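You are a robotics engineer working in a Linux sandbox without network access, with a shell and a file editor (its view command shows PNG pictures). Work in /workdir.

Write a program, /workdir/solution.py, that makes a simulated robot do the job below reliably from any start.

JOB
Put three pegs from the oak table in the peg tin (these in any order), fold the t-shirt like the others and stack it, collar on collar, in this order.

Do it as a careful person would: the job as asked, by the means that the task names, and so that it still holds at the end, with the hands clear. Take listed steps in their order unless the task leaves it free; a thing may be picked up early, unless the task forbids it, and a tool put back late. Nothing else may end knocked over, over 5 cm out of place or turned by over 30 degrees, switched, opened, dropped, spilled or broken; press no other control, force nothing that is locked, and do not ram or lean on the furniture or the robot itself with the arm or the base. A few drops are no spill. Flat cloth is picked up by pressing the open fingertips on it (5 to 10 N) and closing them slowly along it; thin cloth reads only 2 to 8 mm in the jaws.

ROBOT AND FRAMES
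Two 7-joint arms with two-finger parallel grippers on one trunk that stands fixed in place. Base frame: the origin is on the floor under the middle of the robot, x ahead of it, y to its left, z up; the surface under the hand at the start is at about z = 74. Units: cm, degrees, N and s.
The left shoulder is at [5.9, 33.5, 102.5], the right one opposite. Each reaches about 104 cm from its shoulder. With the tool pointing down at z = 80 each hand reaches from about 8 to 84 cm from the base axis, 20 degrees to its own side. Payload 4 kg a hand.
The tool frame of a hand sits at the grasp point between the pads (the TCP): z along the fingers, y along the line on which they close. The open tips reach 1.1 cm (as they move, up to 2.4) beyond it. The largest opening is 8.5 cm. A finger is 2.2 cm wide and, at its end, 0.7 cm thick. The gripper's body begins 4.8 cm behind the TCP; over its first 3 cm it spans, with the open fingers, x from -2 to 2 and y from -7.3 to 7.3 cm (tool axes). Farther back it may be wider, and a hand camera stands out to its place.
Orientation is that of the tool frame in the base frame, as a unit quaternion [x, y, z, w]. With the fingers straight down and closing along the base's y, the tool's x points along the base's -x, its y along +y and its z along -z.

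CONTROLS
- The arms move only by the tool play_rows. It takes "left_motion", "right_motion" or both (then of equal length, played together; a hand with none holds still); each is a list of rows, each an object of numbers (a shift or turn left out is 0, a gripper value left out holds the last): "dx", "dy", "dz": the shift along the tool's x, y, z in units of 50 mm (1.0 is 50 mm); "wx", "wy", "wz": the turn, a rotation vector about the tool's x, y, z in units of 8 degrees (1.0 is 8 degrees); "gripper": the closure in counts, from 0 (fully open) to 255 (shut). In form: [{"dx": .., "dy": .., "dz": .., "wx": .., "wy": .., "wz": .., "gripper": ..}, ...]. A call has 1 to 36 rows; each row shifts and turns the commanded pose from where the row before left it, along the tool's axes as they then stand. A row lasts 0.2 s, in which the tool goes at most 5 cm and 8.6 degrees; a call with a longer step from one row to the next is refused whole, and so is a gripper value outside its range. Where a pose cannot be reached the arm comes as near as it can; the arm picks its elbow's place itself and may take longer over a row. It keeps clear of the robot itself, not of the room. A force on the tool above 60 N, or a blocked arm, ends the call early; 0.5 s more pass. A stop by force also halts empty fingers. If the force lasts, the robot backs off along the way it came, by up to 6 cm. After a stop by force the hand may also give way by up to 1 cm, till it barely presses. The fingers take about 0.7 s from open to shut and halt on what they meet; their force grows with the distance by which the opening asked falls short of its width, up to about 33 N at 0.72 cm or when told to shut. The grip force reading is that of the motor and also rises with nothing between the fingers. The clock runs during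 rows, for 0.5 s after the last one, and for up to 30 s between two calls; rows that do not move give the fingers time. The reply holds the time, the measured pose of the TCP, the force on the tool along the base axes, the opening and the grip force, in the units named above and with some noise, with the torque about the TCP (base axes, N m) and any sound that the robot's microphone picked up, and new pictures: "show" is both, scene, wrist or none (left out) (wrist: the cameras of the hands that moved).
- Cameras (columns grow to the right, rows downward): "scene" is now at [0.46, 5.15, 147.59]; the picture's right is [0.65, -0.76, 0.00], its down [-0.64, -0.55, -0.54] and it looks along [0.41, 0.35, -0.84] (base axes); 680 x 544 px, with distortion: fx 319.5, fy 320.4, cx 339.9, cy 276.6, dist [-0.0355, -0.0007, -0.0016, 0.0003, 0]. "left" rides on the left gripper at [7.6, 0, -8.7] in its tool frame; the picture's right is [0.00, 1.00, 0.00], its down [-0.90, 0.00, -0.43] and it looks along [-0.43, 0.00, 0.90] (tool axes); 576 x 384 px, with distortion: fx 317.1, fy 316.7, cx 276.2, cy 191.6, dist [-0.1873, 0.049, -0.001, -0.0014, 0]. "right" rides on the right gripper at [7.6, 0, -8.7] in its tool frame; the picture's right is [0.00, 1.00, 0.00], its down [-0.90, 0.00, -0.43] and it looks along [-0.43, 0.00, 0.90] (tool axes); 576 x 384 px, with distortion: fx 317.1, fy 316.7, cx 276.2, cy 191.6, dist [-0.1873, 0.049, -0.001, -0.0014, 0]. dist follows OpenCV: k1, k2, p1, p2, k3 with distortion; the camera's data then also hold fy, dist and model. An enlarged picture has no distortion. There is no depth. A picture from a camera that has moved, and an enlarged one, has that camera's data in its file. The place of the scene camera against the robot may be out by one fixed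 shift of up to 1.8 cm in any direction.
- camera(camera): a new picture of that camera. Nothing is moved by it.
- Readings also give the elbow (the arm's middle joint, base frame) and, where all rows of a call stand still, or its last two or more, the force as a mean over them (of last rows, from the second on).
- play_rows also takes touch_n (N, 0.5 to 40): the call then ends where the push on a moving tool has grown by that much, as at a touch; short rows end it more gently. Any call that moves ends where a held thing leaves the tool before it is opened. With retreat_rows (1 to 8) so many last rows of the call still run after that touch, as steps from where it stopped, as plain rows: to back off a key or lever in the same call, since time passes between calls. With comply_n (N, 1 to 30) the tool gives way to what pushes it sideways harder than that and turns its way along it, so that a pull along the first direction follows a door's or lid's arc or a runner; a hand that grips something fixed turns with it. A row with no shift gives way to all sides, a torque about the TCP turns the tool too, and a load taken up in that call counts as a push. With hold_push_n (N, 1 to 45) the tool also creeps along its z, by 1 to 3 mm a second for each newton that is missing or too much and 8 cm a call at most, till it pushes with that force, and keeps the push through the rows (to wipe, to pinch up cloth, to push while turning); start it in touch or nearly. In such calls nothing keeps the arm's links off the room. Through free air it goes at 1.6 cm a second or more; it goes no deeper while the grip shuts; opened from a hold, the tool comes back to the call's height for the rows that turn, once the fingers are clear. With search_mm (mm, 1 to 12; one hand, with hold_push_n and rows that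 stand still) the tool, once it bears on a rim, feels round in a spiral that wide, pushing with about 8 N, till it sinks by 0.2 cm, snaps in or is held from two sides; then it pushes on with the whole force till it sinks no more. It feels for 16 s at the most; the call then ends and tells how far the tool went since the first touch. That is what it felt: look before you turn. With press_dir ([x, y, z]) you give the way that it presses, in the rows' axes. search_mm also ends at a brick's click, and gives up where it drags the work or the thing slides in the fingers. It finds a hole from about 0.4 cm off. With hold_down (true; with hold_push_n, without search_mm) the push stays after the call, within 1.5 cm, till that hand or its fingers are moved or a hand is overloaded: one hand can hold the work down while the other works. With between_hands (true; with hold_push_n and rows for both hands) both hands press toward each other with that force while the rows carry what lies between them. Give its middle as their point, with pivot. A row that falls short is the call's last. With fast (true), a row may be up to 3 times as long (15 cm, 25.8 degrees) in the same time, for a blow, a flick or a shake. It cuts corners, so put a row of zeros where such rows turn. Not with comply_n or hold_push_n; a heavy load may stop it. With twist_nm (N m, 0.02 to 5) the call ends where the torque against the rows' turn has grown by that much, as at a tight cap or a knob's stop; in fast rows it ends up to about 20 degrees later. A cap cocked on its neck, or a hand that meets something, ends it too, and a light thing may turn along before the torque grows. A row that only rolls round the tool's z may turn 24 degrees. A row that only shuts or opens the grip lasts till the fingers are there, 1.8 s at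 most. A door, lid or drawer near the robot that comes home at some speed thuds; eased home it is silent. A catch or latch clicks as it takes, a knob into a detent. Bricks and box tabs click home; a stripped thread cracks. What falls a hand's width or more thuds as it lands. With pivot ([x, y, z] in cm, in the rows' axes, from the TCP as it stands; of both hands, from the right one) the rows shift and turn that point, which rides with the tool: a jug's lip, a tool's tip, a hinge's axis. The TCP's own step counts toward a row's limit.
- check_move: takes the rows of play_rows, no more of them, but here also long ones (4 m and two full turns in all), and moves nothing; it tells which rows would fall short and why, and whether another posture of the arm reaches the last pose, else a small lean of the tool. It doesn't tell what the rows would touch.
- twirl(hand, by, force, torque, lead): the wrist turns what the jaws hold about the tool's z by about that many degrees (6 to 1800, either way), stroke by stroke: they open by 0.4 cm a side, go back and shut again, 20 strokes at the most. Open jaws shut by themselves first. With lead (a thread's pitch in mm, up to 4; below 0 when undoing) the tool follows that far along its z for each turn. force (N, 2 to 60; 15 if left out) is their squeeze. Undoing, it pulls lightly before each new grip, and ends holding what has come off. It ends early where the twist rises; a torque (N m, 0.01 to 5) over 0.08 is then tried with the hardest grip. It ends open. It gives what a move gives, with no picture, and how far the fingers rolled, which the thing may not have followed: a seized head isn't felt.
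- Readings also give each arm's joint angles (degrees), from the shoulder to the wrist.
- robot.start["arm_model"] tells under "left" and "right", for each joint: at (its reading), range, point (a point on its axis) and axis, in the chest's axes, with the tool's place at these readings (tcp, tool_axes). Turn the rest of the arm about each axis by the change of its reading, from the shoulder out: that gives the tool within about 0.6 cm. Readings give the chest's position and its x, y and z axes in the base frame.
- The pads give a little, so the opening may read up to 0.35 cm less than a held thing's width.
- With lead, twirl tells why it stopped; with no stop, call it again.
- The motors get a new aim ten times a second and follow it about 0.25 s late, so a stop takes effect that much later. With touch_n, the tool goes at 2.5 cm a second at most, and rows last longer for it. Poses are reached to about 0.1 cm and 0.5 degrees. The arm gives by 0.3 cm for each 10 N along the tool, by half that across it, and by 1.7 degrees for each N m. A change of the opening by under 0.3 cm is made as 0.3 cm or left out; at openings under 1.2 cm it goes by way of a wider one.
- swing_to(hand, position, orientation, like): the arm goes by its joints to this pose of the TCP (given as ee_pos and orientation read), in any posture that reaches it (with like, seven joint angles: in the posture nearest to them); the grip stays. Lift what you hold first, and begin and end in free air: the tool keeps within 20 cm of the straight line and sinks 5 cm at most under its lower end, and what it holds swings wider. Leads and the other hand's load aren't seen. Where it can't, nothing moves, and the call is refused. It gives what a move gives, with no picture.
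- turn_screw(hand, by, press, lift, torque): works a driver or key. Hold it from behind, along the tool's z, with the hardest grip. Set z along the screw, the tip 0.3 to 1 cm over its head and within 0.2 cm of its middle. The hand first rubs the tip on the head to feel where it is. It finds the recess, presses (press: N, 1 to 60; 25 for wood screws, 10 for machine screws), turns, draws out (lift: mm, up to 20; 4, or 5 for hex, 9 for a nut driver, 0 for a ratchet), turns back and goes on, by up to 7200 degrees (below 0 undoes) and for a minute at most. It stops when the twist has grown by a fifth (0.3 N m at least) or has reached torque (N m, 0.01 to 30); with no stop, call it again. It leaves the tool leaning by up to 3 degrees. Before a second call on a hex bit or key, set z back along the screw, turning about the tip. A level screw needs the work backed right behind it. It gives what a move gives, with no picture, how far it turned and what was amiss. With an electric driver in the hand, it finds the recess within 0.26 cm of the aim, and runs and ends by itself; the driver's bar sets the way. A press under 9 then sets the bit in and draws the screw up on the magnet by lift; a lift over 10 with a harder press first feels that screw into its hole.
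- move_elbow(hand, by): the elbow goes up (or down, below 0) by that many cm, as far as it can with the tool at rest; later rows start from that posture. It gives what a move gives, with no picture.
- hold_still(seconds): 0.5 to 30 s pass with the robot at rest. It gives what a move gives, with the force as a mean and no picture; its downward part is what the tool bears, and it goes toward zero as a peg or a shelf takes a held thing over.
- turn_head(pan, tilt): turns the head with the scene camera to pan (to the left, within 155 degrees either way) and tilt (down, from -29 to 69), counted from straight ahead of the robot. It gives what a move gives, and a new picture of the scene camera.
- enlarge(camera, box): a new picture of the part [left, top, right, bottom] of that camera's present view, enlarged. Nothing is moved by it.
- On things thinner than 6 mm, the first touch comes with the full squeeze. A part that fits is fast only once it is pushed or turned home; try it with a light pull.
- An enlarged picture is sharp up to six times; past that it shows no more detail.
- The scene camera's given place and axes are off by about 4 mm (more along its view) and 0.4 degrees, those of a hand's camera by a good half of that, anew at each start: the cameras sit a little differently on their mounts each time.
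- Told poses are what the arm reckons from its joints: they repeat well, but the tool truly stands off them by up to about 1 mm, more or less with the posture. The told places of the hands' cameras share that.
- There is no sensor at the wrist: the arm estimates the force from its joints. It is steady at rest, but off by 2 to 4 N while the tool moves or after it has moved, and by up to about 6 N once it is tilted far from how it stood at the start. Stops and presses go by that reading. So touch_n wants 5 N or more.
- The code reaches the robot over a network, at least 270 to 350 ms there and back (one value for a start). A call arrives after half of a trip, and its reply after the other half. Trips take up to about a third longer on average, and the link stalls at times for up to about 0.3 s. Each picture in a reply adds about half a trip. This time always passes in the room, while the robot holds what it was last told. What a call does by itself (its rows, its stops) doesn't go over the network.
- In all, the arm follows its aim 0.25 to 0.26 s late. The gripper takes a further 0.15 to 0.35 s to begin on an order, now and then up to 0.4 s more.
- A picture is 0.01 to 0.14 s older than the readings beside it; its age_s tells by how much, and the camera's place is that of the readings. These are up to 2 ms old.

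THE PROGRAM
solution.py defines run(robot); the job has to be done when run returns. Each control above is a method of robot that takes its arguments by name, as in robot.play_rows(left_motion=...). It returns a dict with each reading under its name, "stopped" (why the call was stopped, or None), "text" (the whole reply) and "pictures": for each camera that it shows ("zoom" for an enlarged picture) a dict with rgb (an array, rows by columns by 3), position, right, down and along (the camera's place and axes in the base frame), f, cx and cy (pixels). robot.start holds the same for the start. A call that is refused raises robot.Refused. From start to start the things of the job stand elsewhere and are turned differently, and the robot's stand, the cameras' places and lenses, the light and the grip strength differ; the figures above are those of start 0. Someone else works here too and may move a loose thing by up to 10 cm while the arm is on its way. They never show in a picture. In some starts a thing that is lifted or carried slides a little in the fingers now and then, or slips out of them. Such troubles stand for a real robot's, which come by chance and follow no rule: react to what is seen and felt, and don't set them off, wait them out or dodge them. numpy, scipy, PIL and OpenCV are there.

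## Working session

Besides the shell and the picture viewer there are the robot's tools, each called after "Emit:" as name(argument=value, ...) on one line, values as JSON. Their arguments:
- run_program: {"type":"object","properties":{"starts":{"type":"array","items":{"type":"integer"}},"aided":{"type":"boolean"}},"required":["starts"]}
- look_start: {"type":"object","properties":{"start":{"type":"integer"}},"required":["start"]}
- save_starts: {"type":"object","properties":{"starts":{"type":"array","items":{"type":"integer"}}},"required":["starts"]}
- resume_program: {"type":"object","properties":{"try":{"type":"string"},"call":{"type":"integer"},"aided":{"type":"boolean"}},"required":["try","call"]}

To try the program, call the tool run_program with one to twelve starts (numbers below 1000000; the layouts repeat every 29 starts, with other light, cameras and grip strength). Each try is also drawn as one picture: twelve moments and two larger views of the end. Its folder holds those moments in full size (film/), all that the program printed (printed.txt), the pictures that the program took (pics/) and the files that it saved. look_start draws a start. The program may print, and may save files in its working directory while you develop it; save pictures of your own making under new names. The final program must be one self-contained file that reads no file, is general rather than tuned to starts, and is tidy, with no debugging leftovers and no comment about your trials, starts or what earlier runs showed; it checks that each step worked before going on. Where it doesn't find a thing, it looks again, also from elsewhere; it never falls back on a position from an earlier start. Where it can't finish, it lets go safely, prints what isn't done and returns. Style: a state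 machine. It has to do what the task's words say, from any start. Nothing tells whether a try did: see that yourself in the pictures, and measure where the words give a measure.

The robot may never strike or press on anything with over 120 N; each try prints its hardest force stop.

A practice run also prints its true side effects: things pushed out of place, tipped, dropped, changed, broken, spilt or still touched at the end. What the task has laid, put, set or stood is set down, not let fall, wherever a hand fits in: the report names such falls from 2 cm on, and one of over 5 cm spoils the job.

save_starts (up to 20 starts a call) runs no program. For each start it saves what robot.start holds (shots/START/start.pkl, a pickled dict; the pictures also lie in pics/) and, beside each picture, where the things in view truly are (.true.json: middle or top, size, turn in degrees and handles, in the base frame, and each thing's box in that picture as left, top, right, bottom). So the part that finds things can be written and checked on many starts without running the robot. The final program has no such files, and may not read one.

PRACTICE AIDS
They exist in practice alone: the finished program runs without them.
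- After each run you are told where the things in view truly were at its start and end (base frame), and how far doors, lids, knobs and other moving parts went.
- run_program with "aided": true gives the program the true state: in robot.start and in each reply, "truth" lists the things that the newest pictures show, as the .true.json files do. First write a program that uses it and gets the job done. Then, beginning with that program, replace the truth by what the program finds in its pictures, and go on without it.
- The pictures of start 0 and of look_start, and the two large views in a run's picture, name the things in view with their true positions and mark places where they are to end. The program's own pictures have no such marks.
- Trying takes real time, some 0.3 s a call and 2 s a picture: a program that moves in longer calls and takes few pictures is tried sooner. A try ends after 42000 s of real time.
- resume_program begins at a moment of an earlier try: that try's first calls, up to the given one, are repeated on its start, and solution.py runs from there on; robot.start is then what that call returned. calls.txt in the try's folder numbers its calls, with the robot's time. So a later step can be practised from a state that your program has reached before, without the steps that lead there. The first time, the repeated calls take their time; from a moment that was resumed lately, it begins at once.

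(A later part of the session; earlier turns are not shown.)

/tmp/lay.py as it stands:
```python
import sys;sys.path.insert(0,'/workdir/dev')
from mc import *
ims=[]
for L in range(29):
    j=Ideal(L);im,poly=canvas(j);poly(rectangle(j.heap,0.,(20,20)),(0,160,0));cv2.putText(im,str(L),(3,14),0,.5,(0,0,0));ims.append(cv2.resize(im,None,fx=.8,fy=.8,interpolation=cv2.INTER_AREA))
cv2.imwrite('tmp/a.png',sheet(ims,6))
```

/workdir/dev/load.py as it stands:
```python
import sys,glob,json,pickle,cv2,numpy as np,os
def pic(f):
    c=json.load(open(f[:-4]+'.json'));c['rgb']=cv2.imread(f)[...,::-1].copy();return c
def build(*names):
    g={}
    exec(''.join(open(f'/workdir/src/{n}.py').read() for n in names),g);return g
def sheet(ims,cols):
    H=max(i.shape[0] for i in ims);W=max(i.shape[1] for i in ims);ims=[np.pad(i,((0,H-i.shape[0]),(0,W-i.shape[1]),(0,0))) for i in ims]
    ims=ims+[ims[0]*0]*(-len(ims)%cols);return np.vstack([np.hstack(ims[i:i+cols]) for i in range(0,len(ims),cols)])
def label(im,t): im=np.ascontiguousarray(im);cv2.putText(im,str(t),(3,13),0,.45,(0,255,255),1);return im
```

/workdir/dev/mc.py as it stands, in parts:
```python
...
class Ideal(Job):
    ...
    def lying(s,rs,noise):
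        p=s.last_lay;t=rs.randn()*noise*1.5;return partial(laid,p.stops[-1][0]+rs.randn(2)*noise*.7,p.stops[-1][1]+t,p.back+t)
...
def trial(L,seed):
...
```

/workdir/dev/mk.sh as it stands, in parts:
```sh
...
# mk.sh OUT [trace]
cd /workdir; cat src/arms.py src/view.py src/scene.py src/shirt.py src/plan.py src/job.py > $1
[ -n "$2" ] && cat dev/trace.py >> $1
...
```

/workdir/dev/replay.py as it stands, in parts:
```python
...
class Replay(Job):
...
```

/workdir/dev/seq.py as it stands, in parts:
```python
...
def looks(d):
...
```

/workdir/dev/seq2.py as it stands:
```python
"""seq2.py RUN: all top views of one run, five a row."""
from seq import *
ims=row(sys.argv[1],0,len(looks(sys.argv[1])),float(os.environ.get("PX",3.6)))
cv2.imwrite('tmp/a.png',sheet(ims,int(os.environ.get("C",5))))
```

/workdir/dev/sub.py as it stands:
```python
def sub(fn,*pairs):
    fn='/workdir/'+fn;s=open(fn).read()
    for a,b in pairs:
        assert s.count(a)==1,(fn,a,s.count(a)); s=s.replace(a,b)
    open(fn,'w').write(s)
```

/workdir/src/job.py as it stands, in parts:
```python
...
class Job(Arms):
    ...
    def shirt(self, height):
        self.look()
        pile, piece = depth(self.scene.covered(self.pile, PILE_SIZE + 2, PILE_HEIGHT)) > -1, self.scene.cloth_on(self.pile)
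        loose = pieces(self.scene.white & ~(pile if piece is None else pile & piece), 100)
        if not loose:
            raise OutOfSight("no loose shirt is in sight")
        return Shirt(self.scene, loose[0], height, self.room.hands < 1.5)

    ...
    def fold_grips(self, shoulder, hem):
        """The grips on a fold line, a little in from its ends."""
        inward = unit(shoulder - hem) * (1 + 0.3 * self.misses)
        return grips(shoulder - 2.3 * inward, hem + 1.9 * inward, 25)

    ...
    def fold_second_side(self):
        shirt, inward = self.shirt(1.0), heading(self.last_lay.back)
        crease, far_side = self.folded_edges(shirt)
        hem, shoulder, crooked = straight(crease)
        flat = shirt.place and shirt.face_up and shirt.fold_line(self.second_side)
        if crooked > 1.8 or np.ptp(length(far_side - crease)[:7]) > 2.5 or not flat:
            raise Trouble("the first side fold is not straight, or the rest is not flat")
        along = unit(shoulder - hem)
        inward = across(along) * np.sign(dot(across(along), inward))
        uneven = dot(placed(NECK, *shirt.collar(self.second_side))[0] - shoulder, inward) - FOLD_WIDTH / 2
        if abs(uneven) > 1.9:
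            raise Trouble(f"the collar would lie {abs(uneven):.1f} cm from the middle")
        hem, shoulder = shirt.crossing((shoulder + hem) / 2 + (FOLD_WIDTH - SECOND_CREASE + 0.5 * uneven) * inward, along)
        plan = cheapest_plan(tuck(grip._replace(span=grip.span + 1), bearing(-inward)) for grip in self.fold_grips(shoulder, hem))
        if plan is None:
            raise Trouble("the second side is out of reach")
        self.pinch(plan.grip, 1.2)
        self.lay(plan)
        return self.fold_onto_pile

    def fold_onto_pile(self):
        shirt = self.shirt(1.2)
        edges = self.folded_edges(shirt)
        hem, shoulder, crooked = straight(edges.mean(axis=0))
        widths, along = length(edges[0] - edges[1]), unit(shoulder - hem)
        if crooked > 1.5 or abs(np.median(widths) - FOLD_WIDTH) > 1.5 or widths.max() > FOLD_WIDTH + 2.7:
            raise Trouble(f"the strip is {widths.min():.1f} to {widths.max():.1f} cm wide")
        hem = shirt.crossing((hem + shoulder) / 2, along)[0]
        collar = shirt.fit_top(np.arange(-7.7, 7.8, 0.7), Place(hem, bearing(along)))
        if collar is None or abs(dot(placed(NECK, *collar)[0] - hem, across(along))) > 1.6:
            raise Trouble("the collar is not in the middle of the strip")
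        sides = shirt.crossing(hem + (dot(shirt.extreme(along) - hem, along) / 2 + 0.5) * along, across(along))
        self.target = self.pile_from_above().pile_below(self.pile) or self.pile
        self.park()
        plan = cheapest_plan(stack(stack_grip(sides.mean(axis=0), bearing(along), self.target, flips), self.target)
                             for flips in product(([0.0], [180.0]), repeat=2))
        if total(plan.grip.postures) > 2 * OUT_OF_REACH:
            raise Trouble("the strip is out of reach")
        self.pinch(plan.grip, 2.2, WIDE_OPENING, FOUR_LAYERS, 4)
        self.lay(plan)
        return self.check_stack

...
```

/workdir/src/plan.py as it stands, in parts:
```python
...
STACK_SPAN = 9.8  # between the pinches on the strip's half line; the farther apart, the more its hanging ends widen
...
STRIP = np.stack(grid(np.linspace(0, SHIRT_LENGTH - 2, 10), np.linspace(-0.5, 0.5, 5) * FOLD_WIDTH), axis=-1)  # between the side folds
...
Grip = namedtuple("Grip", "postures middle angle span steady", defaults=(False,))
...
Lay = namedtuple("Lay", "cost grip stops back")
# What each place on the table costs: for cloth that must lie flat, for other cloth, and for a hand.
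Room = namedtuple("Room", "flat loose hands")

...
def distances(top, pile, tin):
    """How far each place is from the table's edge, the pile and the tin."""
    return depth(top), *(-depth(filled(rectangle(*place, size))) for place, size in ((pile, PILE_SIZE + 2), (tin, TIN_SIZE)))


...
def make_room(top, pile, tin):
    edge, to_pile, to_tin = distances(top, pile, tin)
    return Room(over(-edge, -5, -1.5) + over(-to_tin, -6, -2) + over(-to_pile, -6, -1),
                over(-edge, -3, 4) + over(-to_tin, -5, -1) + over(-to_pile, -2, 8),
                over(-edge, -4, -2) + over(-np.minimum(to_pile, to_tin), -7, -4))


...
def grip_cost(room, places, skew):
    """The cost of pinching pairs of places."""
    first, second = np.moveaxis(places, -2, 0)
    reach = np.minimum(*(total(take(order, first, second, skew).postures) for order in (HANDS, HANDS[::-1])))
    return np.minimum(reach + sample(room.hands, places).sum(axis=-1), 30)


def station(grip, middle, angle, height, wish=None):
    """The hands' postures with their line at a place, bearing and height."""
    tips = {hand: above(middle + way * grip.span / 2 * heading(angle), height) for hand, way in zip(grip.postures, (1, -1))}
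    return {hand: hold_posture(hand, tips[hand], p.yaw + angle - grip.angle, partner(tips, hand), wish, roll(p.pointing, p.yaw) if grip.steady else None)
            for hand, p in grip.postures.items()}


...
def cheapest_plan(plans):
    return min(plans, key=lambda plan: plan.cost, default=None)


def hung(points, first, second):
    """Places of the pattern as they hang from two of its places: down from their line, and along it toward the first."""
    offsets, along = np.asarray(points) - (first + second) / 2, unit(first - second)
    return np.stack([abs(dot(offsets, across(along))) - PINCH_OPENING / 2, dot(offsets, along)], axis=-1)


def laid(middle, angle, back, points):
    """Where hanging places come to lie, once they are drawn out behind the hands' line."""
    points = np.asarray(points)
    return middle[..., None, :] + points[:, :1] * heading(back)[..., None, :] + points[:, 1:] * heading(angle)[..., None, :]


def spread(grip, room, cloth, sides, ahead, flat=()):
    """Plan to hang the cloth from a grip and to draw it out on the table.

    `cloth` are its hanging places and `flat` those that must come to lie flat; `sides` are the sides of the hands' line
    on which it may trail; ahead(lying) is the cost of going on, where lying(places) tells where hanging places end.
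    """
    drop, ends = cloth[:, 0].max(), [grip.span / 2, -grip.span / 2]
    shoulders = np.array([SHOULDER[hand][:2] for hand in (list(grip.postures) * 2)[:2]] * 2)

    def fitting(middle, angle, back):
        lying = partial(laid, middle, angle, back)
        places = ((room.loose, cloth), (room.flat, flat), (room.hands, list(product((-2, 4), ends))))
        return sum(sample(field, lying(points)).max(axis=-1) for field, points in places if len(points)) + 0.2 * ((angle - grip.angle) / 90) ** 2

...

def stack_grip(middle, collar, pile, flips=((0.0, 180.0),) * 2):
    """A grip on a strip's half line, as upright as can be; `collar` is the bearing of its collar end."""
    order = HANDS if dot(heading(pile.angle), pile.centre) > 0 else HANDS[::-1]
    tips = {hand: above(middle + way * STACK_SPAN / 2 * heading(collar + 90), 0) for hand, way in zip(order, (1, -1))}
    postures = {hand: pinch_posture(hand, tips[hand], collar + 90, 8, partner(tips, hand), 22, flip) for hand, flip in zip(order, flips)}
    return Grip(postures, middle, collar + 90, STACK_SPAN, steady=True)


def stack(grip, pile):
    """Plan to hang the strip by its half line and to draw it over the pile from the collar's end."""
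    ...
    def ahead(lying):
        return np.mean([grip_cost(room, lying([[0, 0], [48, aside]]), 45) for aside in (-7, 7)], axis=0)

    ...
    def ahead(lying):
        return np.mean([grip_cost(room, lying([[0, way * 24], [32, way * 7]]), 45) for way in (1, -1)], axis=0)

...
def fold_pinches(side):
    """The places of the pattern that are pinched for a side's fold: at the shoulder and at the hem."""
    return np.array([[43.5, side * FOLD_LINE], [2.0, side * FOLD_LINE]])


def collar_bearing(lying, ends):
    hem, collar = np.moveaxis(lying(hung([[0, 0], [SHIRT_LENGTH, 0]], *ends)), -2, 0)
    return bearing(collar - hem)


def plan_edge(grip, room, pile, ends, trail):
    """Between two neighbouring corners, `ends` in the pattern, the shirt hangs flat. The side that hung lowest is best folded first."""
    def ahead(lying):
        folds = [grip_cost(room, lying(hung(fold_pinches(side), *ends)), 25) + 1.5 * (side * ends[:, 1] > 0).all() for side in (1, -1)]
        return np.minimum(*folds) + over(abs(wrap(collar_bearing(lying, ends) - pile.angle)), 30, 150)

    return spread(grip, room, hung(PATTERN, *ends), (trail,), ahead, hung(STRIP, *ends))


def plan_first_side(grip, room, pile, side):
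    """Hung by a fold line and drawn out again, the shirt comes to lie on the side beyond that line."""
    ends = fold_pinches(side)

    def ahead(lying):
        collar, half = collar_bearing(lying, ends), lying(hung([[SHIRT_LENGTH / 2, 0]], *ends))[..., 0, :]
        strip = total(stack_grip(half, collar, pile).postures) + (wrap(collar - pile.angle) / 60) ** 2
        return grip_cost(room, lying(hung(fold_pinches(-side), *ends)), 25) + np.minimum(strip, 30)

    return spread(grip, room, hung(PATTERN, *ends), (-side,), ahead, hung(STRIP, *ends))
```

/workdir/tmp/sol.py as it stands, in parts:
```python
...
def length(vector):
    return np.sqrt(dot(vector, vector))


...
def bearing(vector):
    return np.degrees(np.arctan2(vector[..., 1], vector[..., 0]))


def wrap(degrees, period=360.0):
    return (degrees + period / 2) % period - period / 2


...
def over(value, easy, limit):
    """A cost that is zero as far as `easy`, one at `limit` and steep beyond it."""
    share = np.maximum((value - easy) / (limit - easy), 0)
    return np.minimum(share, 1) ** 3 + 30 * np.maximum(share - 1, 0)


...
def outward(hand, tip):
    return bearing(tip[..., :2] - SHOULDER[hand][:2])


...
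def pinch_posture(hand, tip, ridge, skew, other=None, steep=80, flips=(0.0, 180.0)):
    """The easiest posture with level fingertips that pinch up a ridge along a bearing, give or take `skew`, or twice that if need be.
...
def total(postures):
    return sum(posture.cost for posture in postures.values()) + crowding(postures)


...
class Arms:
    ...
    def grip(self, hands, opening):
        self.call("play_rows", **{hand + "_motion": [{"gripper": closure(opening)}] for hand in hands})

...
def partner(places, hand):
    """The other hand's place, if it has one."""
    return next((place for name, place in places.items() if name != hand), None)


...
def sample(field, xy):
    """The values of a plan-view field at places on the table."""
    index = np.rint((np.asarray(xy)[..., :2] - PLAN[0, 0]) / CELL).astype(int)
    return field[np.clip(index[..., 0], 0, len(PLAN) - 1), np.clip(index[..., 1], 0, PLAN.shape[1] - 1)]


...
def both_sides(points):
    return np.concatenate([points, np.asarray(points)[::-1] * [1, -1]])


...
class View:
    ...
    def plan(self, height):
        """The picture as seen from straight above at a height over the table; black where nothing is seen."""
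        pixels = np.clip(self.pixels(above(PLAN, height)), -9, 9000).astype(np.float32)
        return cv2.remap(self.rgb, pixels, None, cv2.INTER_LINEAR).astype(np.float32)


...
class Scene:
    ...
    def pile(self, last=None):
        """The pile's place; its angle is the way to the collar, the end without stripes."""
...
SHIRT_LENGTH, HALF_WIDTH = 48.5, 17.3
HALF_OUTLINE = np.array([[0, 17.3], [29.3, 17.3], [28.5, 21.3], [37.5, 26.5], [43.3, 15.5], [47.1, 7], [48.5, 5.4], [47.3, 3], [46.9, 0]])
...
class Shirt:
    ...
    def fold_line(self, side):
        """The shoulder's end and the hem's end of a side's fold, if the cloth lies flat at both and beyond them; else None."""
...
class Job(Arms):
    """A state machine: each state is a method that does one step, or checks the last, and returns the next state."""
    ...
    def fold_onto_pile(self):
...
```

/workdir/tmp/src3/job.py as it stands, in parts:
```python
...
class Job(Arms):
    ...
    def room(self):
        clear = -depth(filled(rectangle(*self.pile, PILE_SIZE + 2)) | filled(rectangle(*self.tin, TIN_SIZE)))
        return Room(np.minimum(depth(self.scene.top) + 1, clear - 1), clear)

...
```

View /workdir/tmp/a.png

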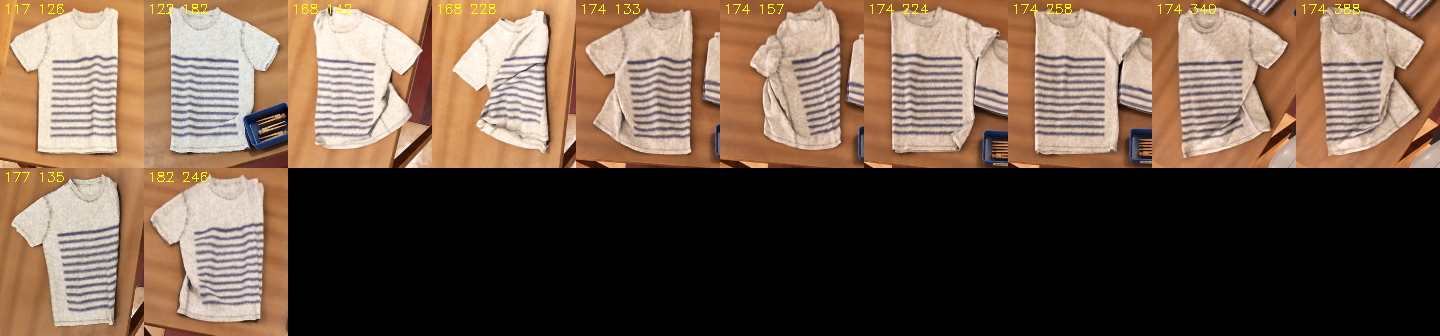

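```bash
cd /workdir && export OMP_NUM_THREADS=1 OPENBLAS_NUM_THREADS=1; cp src/*.py old9/; python3 - <<'E'
import sys;sys.path.insert(0,'dev')
from sub import sub
sub('src/plan.py',('''# What each place on the table costs: for cloth that must lie flat, for other cloth, and for a hand.
Room = namedtuple("Room", "flat loose hands")''','''# What each place on the table costs: for cloth that must lie flat, for a corner that could snag, for other cloth, and for a hand.
Room = namedtuple("Room", "flat corners loose hands")'''),
('''                over(-edge, -3, 4) + over(-to_tin, -5, -1)''','''                np.interp(np.min([edge, to_tin - 2, to_pile + 2], axis=0), [0, 6], [3, 0]),
                over(-edge, -3, 4) + over(-to_tin, -5, -1)'''),
('''def spread(grip, room, cloth, sides, ahead, flat=()):''','''def spread(grip, room, cloth, sides, ahead, flat=(), corners=()):'''),
('''    `cloth` are its hanging places and `flat` those that must come to lie flat; `sides` are the sides of the hands' line
    on which it may trail; ahead(lying) is the cost of going on, where lying(places) tells where hanging places end.''',
'''    `cloth`, `flat` and `corners` are hanging places of the room's kinds; `sides` are the sides of the hands' line on which
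    the cloth may trail; ahead(lying) is the cost of going on, where lying(places) tells where hanging places end.'''),
("(room.flat, flat), (room.hands","(room.flat, flat), (room.corners, corners), (room.hands"),
("(trail,), ahead, hung(STRIP, *ends))","(trail,), ahead, hung(STRIP, *ends), hung(both_sides(HALF_OUTLINE[:1]), *ends))"),
("(-side,), ahead, hung(STRIP, *ends))","(-side,), ahead, hung(STRIP, *ends), hung(HALF_OUTLINE[[0, 3]] * [1, -side], *ends))"))
sub('src/job.py',("np.ptp(length(far_side - crease)[:7]) > 2.5","np.ptp(length(far_side - crease)[:7]) > 3.3"))
E
cat > dev/replan.py <<'E'
"""replan.py RUN LOOKS: the first fold that would be planned at these looks."""
import sys;sys.path.insert(0,'/workdir/dev')
from replay import *
for a in sys.argv[1:]:
    d,n=a.split(':');d=glob.glob(f'runs/*_start{d}')[-1];j=Replay(f'{d}/st{int(n):03d}.pkl');sh=j.shirt(.4);ds=distances(j.scene.top,j.pile,j.tin)
    for side in(1,-1):
        line=sh.fold_line(side)
        for g in j.fold_grips(*line) if line else []:
            p=plan_first_side(g,j.room,j.pile,side);c=laid(*p.stops[-1][:2],p.back,hung(HALF_OUTLINE[[0,3]]*[1,-side],*fold_pinches(side)))
            print(a,side,'cost %.1f'%p.cost,p.stops[-1][0].round(),'%.0f'%p.stops[-1][1],'back %.0f'%p.back,'hem',[round(float(sample(f,c[0]))) for f in ds],'sleeve',[round(float(sample(f,c[1]))) for f in ds],'end %.1f'%max(total(station(g,*s)) for s in p.stops[:-2]))
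E
python3 dev/replan.py 174:120 174:213 174:247 174:329 174:377 174:413 182:93 178:87; python3 dev/mc.py 1 $(seq 0 28) > tmp/mc_c.txt; sort -n tmp/mc_c.txt
```

```text
174:120 -1 cost 8.0 [50. 25.] -10 back 80 hem [11, 39, 43] sleeve [22, 41, 58] end 2.6
174:213 1 cost 6.2 [50. 43.] 7 back -83 hem [8, 12, 6] sleeve [25, 2, 34] end 0.1
174:213 -1 cost 8.0 [48. 26.] -10 back 80 hem [8, 40, 45] sleeve [21, 42, 57] end 2.9
174:247 1 cost 6.1 [49. 40.] 6 back -84 hem [7, 13, 4] sleeve [27, 1, 32] end 0.1
174:247 -1 cost 8.1 [48. 26.] -10 back 80 hem [8, 40, 45] sleeve [21, 42, 57] end 2.9
174:329 1 cost 7.7 [60. 47.] -63 back -153 hem [6, 43, 47] sleeve [15, 5, 9] end 0.0
174:329 -1 cost 8.3 [41. 42.] -73 back 17 hem [6, 56, 66] sleeve [16, 25, 51] end 1.2
174:377 1 cost 7.2 [60. 48.] -65 back -155 hem [7, 44, 48] sleeve [14, 7, 10] end 0.0
174:413 1 cost 7.7 [60. 48.] -63 back -153 hem [6, 43, 47] sleeve [15, 6, 9] end 0.0
174:413 -1 cost 7.9 [37. 40.] -67 back 23 hem [6, 55, 64] sleeve [20, 26, 49] end 1.1
0 FAIL steps | end0 pair2 side3 first7 second1 [the strip is out of reach] side10 first7 second1 [the strip is out of reach] side12 4s
1 ok 6 turn -21 | end0 pair1 side1 first2 second1 stack13(!4) 3s
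2 ok 6 turn 72 | end0 pair0 side1 first4 second0 stack8 3s
3 ok 6 turn 4 | end0 pair1 side1 first3 second1 stack4 3s
4 ok 6 turn -89 | end0 pair1 side3 first5 second1 stack7 3s
5 ok 6 turn 33 | end0 pair2 side2 first6 second1 stack5 3s
6 ok 6 turn -107 | end0 pair3 side4 first7 second2 stack7 3s
7 ok 6 turn -88 | end0 pair1 side2 first4 second0 stack5 3s
8 ok 6 turn 16 | end0 pair1 side2 first3 second1 stack5 4s
9 ok 6 turn -13 | end0 pair1 side2 first4 second1 stack6 3s
10 ok 6 turn -79 | end0 pair1 side4 first4 second1 stack5 4s
11 ok 6 turn 18 | end0 pair2 side3 first4 second1 stack4 3s
12 ok 6 turn -3 | end0 pair0 side1 first3 second0 stack5 3s
13 ok 6 turn -80 | end0 pair1 side2 first4 second0 stack6 3s
14 ok 6 turn 7 | end0 pair1 side2 first2 second1 stack4 3s
15 ok 6 turn -84 | end0 pair1 side3 first4 second0 stack5 4s
16 ok 6 turn -74 | end0 pair0 side1 first4 second0 stack5 3s
17 ok 6 turn -75 | end0 pair1 side2 first4 second0 stack5 3s
18 ok 6 turn -36 | end0 pair0 side1 first3 second1 stack5 3s
19 ok 6 turn 23 | end0 pair0 side1 first2 second0 stack5 3s
20 ok 6 turn -12 | end0 pair0 side2 first4 second1 stack5 3s
21 ok 6 turn -28 | end0 pair1 side2 first3 second1 stack4 3s
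22 ok 6 turn 1 | end0 pair3 side4 first6 second2 stack5 3s
23 ok 10 turn -18 | end1 pair9(!4) hem7 side8(!3) side8 hem7 side8(!4) first13(!3) second11(!9) stack6 12s
24 ok 6 turn -12 | end0 pair1 side2 first3 second1 stack5 3s
25 ok 6 turn -62 | end0 pair0 side1 first3 second1 stack6 3s
26 ok 6 turn -66 | end0 pair2 side2 first5 second1 stack6 3s
27 ok 6 turn -6 | end0 pair1 side2 first3 second1 stack5 3s
28 ok 6 turn 0 | end0 pair1 side2 first4 second1 stack4 3sTraceback (most recent call last):
  File "/workdir/dev/replan.py", line 5, in <module>
    d,n=a.split(':');d=glob.glob(f'runs/*_start{d}')[-1];j=Replay(f'{d}/st{int(n):03d}.pkl');sh=j.shirt(.4);ds=distances(j.scene.top,j.pile,j.tin)
                                                           ~~~~~~^^^^^^^^^^^^^^^^^^^^^^^^^^^
  File "/workdir/dev/replay.py", line 7, in __init__
    st=pickle.load(open(f,'rb'));Job.__init__(s,types.SimpleNamespace(start=st));j=st['job']
                   ~~~~^^^^^^^^
FileNotFoundError: [Errno 2] No such file or directory: 'runs/022_start182/st093.pkl'
```

```bash
cd /workdir && export OMP_NUM_THREADS=1 OPENBLAS_NUM_THREADS=1; cat > tmp/dbg.py <<'E'
import sys;sys.path.insert(0,'/workdir/dev')
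import mc
from mc import *
g=Job.fold_onto_pile.__globals__;old=g['stack']
def spy(grip,pile):
    p=old(grip,pile);print(' stack',grip.middle.round(),round(float(grip.angle-90)),list(grip.postures),'grip %.1f'%total(grip.postures),[round(float(q.cost),1) for q in grip.postures.values()],'all %.1f'%p.cost,[round(float(total(station(grip,*s))),1) for s in p.stops]);return p
g['stack']=spy
for seed in range(4):
    j,r=trial(0,seed);print(r, j.last_lay.stops[-1])
E
python3 tmp/dbg.py
```

```text
 stack [40. 40.] -72 ['left', 'right'] grip 10.2 [0.2, 3.3] all 12.3 [0.7, 0.6, 0.1, 0.2, 0.2, 0.1, 0.2, 0.3]
 stack [40. 40.] -72 ['left', 'right'] grip 3.1 [0.2, 2.4] all 101.8 [0.5, 0.6, 3.5, 38.4, 38.6, 34.6, 31.2, 26.7]
 stack [40. 40.] -72 ['left', 'right'] grip 23.8 [7.6, 3.3] all 32.6 [2.0, 8.9, 0.7, 0.3, 0.3, 0.3, 0.3, 0.3]
 stack [40. 40.] -72 ['left', 'right'] grip 17.6 [7.6, 2.4] all 122.1 [1.8, 7.6, 4.0, 38.5, 38.7, 34.7, 31.1, 26.7]
 stack [41. 40.] -70 ['left', 'right'] grip 8.5 [0.2, 3.2] all 10.4 [0.6, 0.6, 0.1, 0.2, 0.2, 0.1, 0.2, 0.3]
 stack [41. 40.] -70 ['left', 'right'] grip 3.5 [0.2, 2.5] all 97.2 [0.4, 0.5, 3.1, 38.4, 38.2, 33.1, 29.6, 25.2]
 stack [41. 40.] -70 ['left', 'right'] grip 21.0 [7.1, 3.2] all 29.2 [1.9, 8.0, 0.7, 0.3, 0.3, 0.3, 0.3, 0.3]
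 stack [41. 40.] -70 ['left', 'right'] grip 15.4 [7.1, 2.5] all 115.3 [2.0, 7.8, 3.9, 38.5, 38.3, 33.1, 29.5, 25.1]
0 FAIL steps | end0 pair2 side3 first7 second1 [the strip is out of reach] side10 first7 second1 [the strip is out of reach] side12 (array([32. , 47.5]), np.float64(-104.88741171092452), 1.0)
 stack [53. 43.] -65 ['left', 'right'] grip 3.7 [0.2, 3.5] all 5.5 [0.3, 0.5, 0.1, 0.2, 0.2, 0.1, 0.2, 0.3]
 stack [53. 43.] -65 ['left', 'right'] grip 10.0 [0.2, 9.6] all 130.6 [1.5, 1.9, 12.5, 43.7, 43.8, 40.1, 36.3, 32.3]
 stack [53. 43.] -65 ['left', 'right'] grip 9.6 [5.5, 3.5] all 29.3 [3.6, 24.9, 1.1, 0.3, 0.3, 0.3, 0.3, 0.3]
 stack [53. 43.] -65 ['left', 'right'] grip 15.6 [5.5, 9.6] all 154.1 [4.9, 26.4, 13.6, 43.8, 43.9, 40.2, 36.3, 32.2]
0 ok 6 turn -64 | end0 pair2 side4 first7 second1 stack5 (array([44.37635932,  4.25576273]), np.float64(88.99999999999999), 5.5)
 stack [52. 35.] 10 ['left', 'right'] grip 3.1 [0.3, 2.8] all 4.6 [0.2, 0.2, 0.2, 0.2, 0.2, 0.2, 0.2, 0.2]
 stack [52. 35.] 10 ['left', 'right'] grip 2.7 [0.3, 2.3] all 4.1 [0.3, 0.4, 0.2, 0.1, 0.1, 0.1, 0.2, 0.2]
 stack [52. 35.] 10 ['left', 'right'] grip 5.3 [2.5, 2.8] all 7.8 [0.4, 0.4, 0.3, 0.3, 0.3, 0.3, 0.3, 0.3]
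 stack [52. 35.] 10 ['left', 'right'] grip 4.8 [2.5, 2.3] all 7.0 [0.5, 0.6, 0.3, 0.2, 0.2, 0.2, 0.3, 0.3]
0 ok 6 turn 11 | end0 pair2 side2 first6 second1 stack4 (array([44.37635932,  4.25576273]), np.float64(89.00000000000001), 5.5)
 stack [38. 40.] -75 ['left', 'right'] grip 15.0 [0.2, 3.5] all 17.7 [1.5, 0.9, 0.2, 0.2, 0.2, 0.1, 0.2, 0.3]
 stack [38. 40.] -75 ['left', 'right'] grip 3.7 [0.2, 2.2] all 96.2 [0.6, 0.5, 2.8, 38.1, 38.0, 32.7, 29.3, 24.8]
 stack [38. 40.] -75 ['left', 'right'] grip 30.0 [8.8, 3.5] all 36.6 [3.0, 4.3, 0.7, 0.3, 0.3, 0.3, 0.3, 0.3]
 stack [38. 40.] -75 ['left', 'right'] grip 21.3 [8.8, 2.2] all 117.4 [1.8, 3.5, 3.3, 36.6, 36.8, 32.7, 29.2, 24.7]
 stack [43. 40.] -74 ['left', 'right'] grip 7.1 [0.2, 3.4] all 9.0 [0.6, 0.6, 0.1, 0.2, 0.2, 0.1, 0.2, 0.3]
 stack [43. 40.] -74 ['left', 'right'] grip 3.6 [0.2, 2.7] all 97.0 [0.4, 0.4, 2.7, 38.4, 38.2, 33.1, 29.6, 25.2]
 stack [43. 40.] -74 ['left', 'right'] grip 21.5 [8.1, 3.4] all 31.1 [2.1, 9.9, 0.9, 0.3, 0.3, 0.3, 0.3, 0.3]
 stack [43. 40.] -74 ['left', 'right'] grip 20.2 [8.1, 2.7] all 121.4 [2.1, 9.7, 4.2, 38.5, 38.3, 33.1, 29.5, 25.1]
0 ok 9 turn -73 | end0 pair2 side3 first7 second1 [the strip is out of reach] side10 first7 second1 stack9 (array([44.37635932,  4.25576273]), np.float64(89.00000000000001), 5.5)
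```

```bash
cd /workdir && export OMP_NUM_THREADS=1 OPENBLAS_NUM_THREADS=1; python3 - <<'E'
import sys;sys.path.insert(0,'dev')
from sub import sub
sub('src/plan.py',('''def stack_grip(middle, collar, pile, flips=((0.0, 180.0),) * 2):
    """A grip on a strip's half line, as upright as can be; `collar` is the bearing of its collar end."""''',
'''def stack_grips(middle, collar, pile):
    """The grips on a strip's half line, as upright as can be, with each camera facing either way; `collar` is the strip's bearing."""'''),
('''    postures = {hand: pinch_posture(hand, tips[hand], collar + 90, 8, partner(tips, hand), 22, flip) for hand, flip in zip(order, flips)}
    return Grip(postures, middle, collar + 90, STACK_SPAN, steady=True)
''','''    options = [[pinch_posture(hand, tips[hand], collar + 90, 8, partner(tips, hand), 22, [flip]) for flip in (0.0, 180.0)] for hand in order]
    return [Grip(dict(zip(order, postures)), middle, collar + 90, STACK_SPAN, steady=True) for postures in product(*options)]


def stack_cost(middle, collar, pile):
    """About what it costs to pinch a strip and to turn it to the pile's bearing."""
    turn = wrap(pile.angle - collar)
    costs = [total(grip.postures) + sum(over(abs(p.yaw + turn - outward(hand, pile.centre)), 100, 160) for hand, p in grip.postures.items())
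             for grip in stack_grips(middle, collar, pile)]
    return np.minimum(np.min(costs, axis=0) + (turn / 60) ** 2, 30)
'''),
('''        collar, half = collar_bearing(lying, ends), lying(hung([[SHIRT_LENGTH / 2, 0]], *ends))[..., 0, :]
        strip = total(stack_grip(half, collar, pile).postures) + (wrap(collar - pile.angle) / 60) ** 2
        return grip_cost(room, lying(hung(fold_pinches(-side), *ends)), 25) + np.minimum(strip, 30)
''','''        half = lying(hung([[SHIRT_LENGTH / 2, 0]], *ends))[..., 0, :]
        return grip_cost(room, lying(hung(fold_pinches(-side), *ends)), 25) + stack_cost(half, collar_bearing(lying, ends), pile)
'''))
sub('src/job.py',('''        plan = cheapest_plan(stack(stack_grip(sides.mean(axis=0), bearing(along), self.target, flips), self.target)
                             for flips in product(([0.0], [180.0]), repeat=2))
''','''        plan = cheapest_plan(stack(grip, self.target) for grip in stack_grips(sides.mean(axis=0), bearing(along), self.target))
'''))
E
python3 dev/replan.py 174:120 174:213 174:247 174:329 174:377 174:413; python3 dev/mc.py 4 0 26 1 10 5 22 6 > tmp/mc_c.txt; sort -n tmp/mc_c.txt; NOTIN=1 python3 dev/mc.py 3 6 22 23
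```

```text
174:120 -1 cost 8.1 [50. 25.] -10 back 80 hem [11, 39, 43] sleeve [22, 41, 58] end 2.6
174:213 1 cost 6.4 [50. 43.] 7 back -83 hem [8, 12, 6] sleeve [25, 2, 34] end 0.1
174:213 -1 cost 8.1 [48. 26.] -10 back 80 hem [8, 40, 45] sleeve [21, 42, 57] end 2.9
174:247 1 cost 6.3 [49. 40.] 6 back -84 hem [7, 13, 4] sleeve [27, 1, 32] end 0.1
174:247 -1 cost 8.3 [48. 26.] -10 back 80 hem [8, 40, 45] sleeve [21, 42, 57] end 2.9
174:329 1 cost 7.7 [60. 47.] -63 back -153 hem [6, 43, 47] sleeve [15, 5, 9] end 0.0
174:329 -1 cost 8.4 [41. 42.] -73 back 17 hem [6, 56, 66] sleeve [16, 25, 51] end 1.2
174:377 1 cost 7.2 [60. 48.] -65 back -155 hem [7, 44, 48] sleeve [14, 7, 10] end 0.0
174:413 1 cost 7.7 [60. 48.] -63 back -153 hem [6, 43, 47] sleeve [15, 6, 9] end 0.0
174:413 -1 cost 8.3 [42. 42.] -72 back 18 hem [6, 56, 65] sleeve [16, 25, 51] end 1.4
0 ok 6 turn -61 | end0 pair2 side3 first8 second1 stack5 3s
0 ok 6 turn -64 | end0 pair2 side3 first7 second1 stack5 3s
0 ok 6 turn -64 | end0 pair2 side4 first7 second1 stack5 3s
0 ok 6 turn 11 | end0 pair2 side2 first6 second1 stack4 3s
1 ok 6 turn -21 | end0 pair1 side1 first3 second1 stack13(!4) 3s
1 ok 6 turn -32 | end0 pair1 side1 first4 second1 stack13(!4) 3s
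1 ok 6 turn 27 | end0 pair1 side1 first4 second1 stack13(!4) 3s
1 ok 6 turn 28 | end0 pair1 side1 first4 second1 stack13(!4) 3s
5 ok 6 turn -41 | end0 pair2 side2 first6 second2 stack5 3s
5 ok 6 turn -48 | end0 pair2 side3 first6 second0 stack5 3s
5 ok 6 turn 33 | end0 pair2 side2 first6 second1 stack5 3s
5 ok 6 turn 36 | end0 pair2 side1 first7 second1 stack5 3s
6 ok 6 turn -106 | end0 pair3 side4 first8 second2 stack7 3s
6 ok 6 turn -107 | end0 pair3 side4 first8 second2 stack7 3s
6 ok 8 turn -45 | end0 pair3 top6 side3 side4 first12 second7(!4) stack8 6s
6 ok 8 turn -46 | end0 pair3 side4 side3 side4 first12 second4 stack8 6s
10 ok 6 turn -69 | end0 pair1 side4 first5 second1 stack5 3s
10 ok 6 turn -72 | end0 pair1 side1 first5 second1 stack5 3s
10 ok 6 turn -74 | end0 pair1 side2 first5 second1 stack5 3s
10 ok 6 turn -74 | end0 pair1 side3 first5 second1 stack5 3s
22 ok 6 turn -71 | end0 pair3 hem4 first9 second3 stack7 3s
22 ok 6 turn 1 | end0 pair3 side4 first6 second2 stack5 3s
22 ok 7 turn -72 | end0 pair3 hem4 hem5 first10 second3 stack8 4s
22 ok 8 turn 16 | end0 pair3 hem4 first9 [the second side is out of reach side4 first9 second3 stack7 4s
26 ok 6 turn -5 | end0 pair2 hem4 first7 second5 stack4 4s
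26 ok 6 turn -5 | end0 pair2 side2 first6 second5 stack3 3s
26 ok 6 turn -68 | end0 pair2 side3 first6 second1 stack5 3s
26 ok 6 turn -71 | end0 pair2 side2 first6 second1 stack5 3s
6 ok 6 turn -107 | end0 pair1 side2 first8 second1 stack7 3s
6 ok 6 turn -104 | end0 pair1 side4 first8 second1 stack7 4s
6 ok 6 turn -103 | end0 pair1 side2 first8 second1 stack7 3s
22 ok 6 turn 17 | end0 pair1 side2 first4 second2 stack5 3s
22 ok 6 turn -76 | end0 pair1 side2 first5 second1 stack5 3s
22 ok 6 turn 15 | end0 pair1 side2 first4 second2 stack5 3s
23 ok 6 turn -76 | end0 pair1 side3 first5 second1 stack4 2s
23 ok 6 turn -82 | end0 pair1 side2 first5 second1 stack5 2s
23 ok 6 turn -79 | end0 pair1 side5 first5 second1 stack5 3s
```

```bash
cd /workdir && export OMP_NUM_THREADS=1 OPENBLAS_NUM_THREADS=1; python3 dev/strips.py runs/022*; cp tmp/a.png tmp/b.png; python3 dev/creases.py runs/022*;  PX=3.3 C=6 R=20 python3 dev/seq2.py runs/022_start182
```

```text
022_start174 364 true 3.0 fit -0.4 miss 0.55 turn 0 len 48.7 w [19.2 17.8 19.5]
022_start174 433 true -0.3 fit -1.4 miss 0.31 turn -4 len 48.2 w [20.1 20.7 20.8]
022_start177 122 true 1.9 fit 1.9 miss 0.10 turn -1 len 48.4 w [19.8 19.9 20. ]
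022_start177 156 true -0.8 fit -1.1 miss 0.08 turn -2 len 48.7 w [20.1 19.4 19.6]
022_start178 108 true 0.1 fit 0.6 miss 0.21 turn 1 len 48.0 w [19.9 20.  19.9]
022_start181 133 true -1.0 fit -1.5 miss 0.10 turn 2 len 48.8 w [19.  19.1 19.8]
022_start182 113 true 1.6 fit 1.7 miss 0.16 turn -1 len 47.9 w [20.6 20.  20.1]
022_start182 146 true 1.8 fit 2.0 miss 0.19 turn 0 len 47.8 w [20.7 20.7 20.5]
022_start182 178 true 1.7 fit 2.2 miss 0.25 turn -0 len 48.0 w [20.4 21.1 20.6]
022_start182 269 true -0.8 fit -0.6 miss 0.16 turn -4 len 48.8 w [19.9 20.1 19.4]
022_start184 198 true 1.3 fit 0.6 miss 0.12 turn -2 len 48.1 w [19.4 18.4 18.8]
022_start185 130 true 1.7 fit 1.1 miss 0.08 turn -4 len 48.9 w [19.6 19.8 20.1]
022_start197 140 true 1.9 fit 1.1 miss 0.07 turn 1 len 48.7 w [19.7 19.9 19.7]
022_start198 133 true -0.8 fit -1.7 miss 0.25 turn 1 len 48.4 w [20.4 20.5 19.8]
022_start199 122 true -0.2 fit -0.9 miss 0.12 turn 0 len 48.1 w [19.5 19.5 19.4]
022_start200 121 true 0.4 fit -0.3 miss 0.06 turn 1 len 47.5 w [20.2 19.  18.8]
022_start202 131 true 1.6 fit 1.0 miss 0.15 turn 1 len 47.8 w [19.4 18.5 18.6]
022_start174 neck-crease1 9.4 pinch2-crease1 19.2 width med 20.8 ends [20.6 20.7 20.8] neck from crease1 10.8 crease2 10.2
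022_start177 neck-crease1 10.6 pinch2-crease1 19.2 width med 19.6 ends [19.9 19.4 20.2] neck from crease1 10.8 crease2 9.1
022_start178 neck-crease1 9.4 pinch2-crease1 19.2 width med 19.9 ends [19.9 20.  19.6] neck from crease1 9.9 crease2 9.7
022_start181 neck-crease1 10.2 pinch2-crease1 19.3 width med 19.6 ends [19.6 19.1 20. ] neck from crease1 10.9 crease2 8.9
022_start182 neck-crease1 10.4 pinch2-crease1 19.3 width med 20.0 ends [20.4 20.1 19.7] neck from crease1 10.4 crease2 8.8
022_start184 neck-crease1 10.3 pinch2-crease1 18.9 width med 18.8 ends [19.4 18.4 18.6] neck from crease1 10.4 crease2 7.8
022_start185 neck-crease1 10.4 pinch2-crease1 19.0 width med 19.8 ends [19.6 19.8 20.3] neck from crease1 11.9 crease2 8.4
022_start197 neck-crease1 10.3 pinch2-crease1 18.8 width med 19.7 ends [19.6 19.9 19.7] neck from crease1 11.8 crease2 8.0
022_start198 neck-crease1 10.1 pinch2-crease1 18.9 width med 20.4 ends [20.5 20.5 20. ] neck from crease1 10.9 crease2 9.3
022_start199 neck-crease1 9.8 pinch2-crease1 19.1 width med 19.5 ends [19.3 19.5 19.6] neck from crease1 10.0 crease2 9.6
022_start200 neck-crease1 9.4 pinch2-crease1 18.6 width med 19.0 ends [20.2 19.  18.4] neck from crease1 9.4 crease2 8.5
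022_start202 neck-crease1 10.6 pinch2-crease1 19.0 width med 18.6 ends [18.9 18.5 18.6] neck from crease1 10.8 crease2 7.7
```

View /workdir/tmp/a.png

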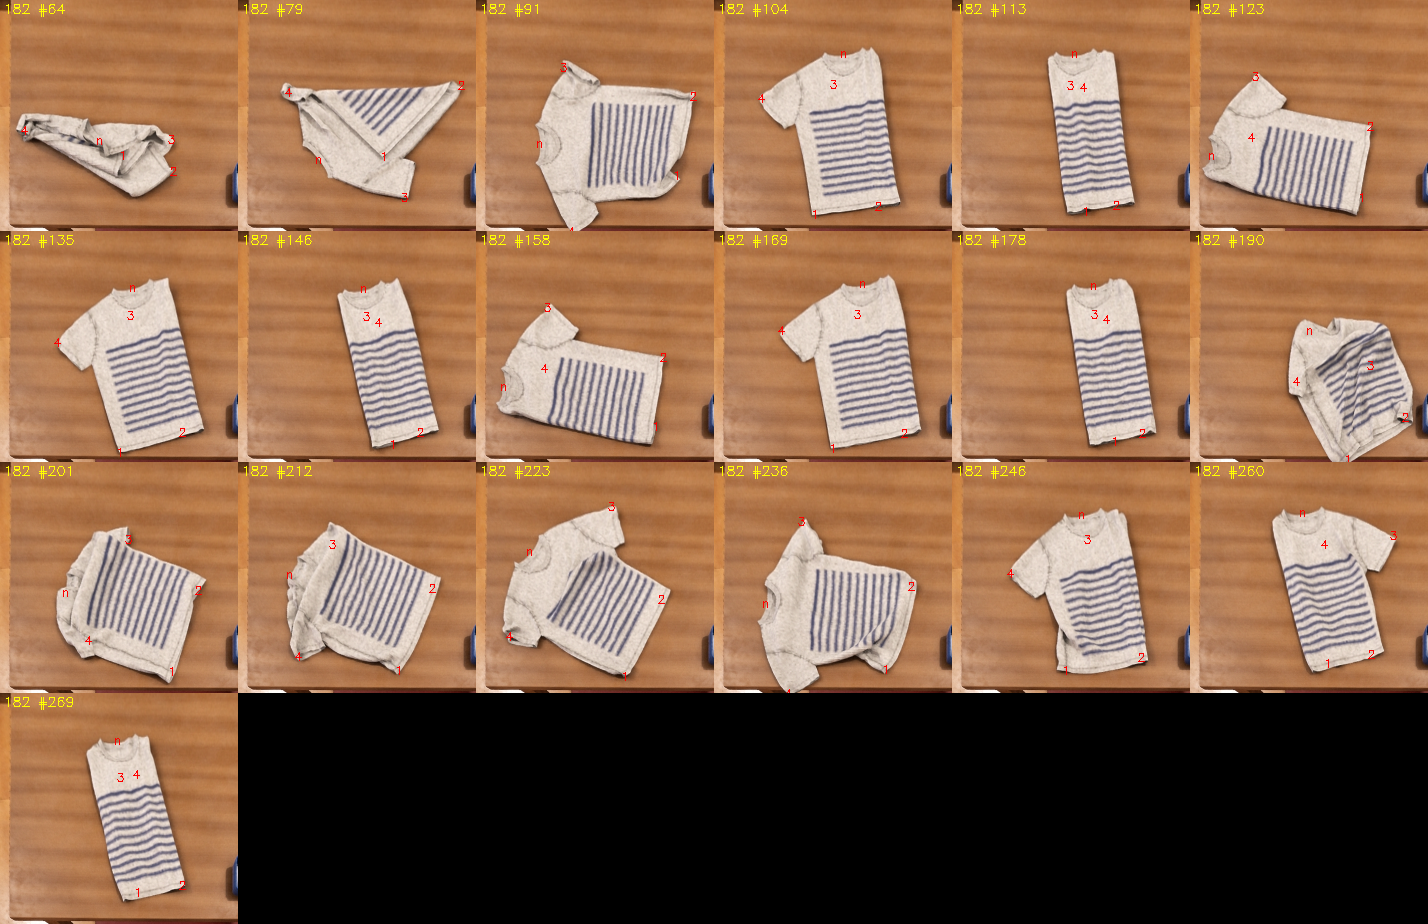

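```bash
cd /workdir && export OMP_NUM_THREADS=1 OPENBLAS_NUM_THREADS=1; grep -n "CREASE" old7/shirt.py old8/shirt.py old8/job.py | cut -c1-200; python3 dev/creases.py runs/016* runs/019* runs/020* 2>&1 | tail -20
```

```text
016_start30 neck-crease1 9.2 pinch2-crease1 18.5 width med 19.6 ends [19.6 19.7 19.3] neck from crease1 10.2 crease2 9.0
016_start35 neck-crease1 10.0 pinch2-crease1 19.0 width med 20.3 ends [20.8 20.3 20.1] neck from crease1 10.0 crease2 9.7
016_start39 neck-crease1 10.6 pinch2-crease1 19.4 width med 19.0 ends [19.2 19.  19.9] neck from crease1 11.8 crease2 8.1
016_start51 neck-crease1 10.8 pinch2-crease1 19.8 width med 20.6 ends [20.9 20.6 20.1] neck from crease1 11.1 crease2 9.0
016_start70 neck-crease1 10.6 pinch2-crease1 19.6 width med 20.4 ends [20.8 20.2 20.2] neck from crease1 11.1 crease2 8.7
019_start117 neck-crease1 9.2 pinch2-crease1 18.7 width med 19.7 ends [19.5 19.3 20.1] neck from crease1 10.7 crease2 9.6
019_start120 neck-crease1 9.5 pinch2-crease1 19.0 width med 20.2 ends [19.4 20.4 20.1] neck from crease1 10.6 crease2 9.9
019_start126 neck-crease1 12.8 pinch2-crease1 19.9 width med 19.8 ends [19.6 19.7 20.5] neck from crease1 13.3 crease2 7.3
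019_start130 neck-crease1 7.7 pinch2-crease1 18.2 width med 19.3 ends [19.4 19.3 19.2] neck from crease1 8.0 crease2 11.0
020_start146 neck-crease1 10.1 pinch2-crease1 19.5 width med 20.7 ends [20.9 20.7 19.9] neck from crease1 10.4 crease2 9.2
020_start147 neck-crease1 9.5 pinch2-crease1 19.2 width med 20.4 ends [20.2 20.5 20.5] neck from crease1 9.7 crease2 10.8
020_start150 neck-crease1 6.1 pinch2-crease1 18.0 width med 19.2 ends [19.6 19.1 19.2] neck from crease1 6.3 crease2 12.5
020_start151 neck-crease1 9.9 pinch2-crease1 19.0 width med 19.7 ends [19.9 19.7 20.2] neck from crease1 10.2 crease2 9.9
020_start154 neck-crease1 8.8 pinch2-crease1 18.4 width med 19.5 ends [19.9 19.6 19. ] neck from crease1 9.4 crease2 9.2
020_start163 neck-crease1 9.2 pinch2-crease1 18.5 width med 19.1 ends [18.9 19.1 19.2] neck from crease1 10.1 crease2 9.2
020_start167 neck-crease1 9.9 pinch2-crease1 18.9 width med 19.4 ends [18.9 19.4 19.6] neck from crease1 10.6 crease2 9.3
```

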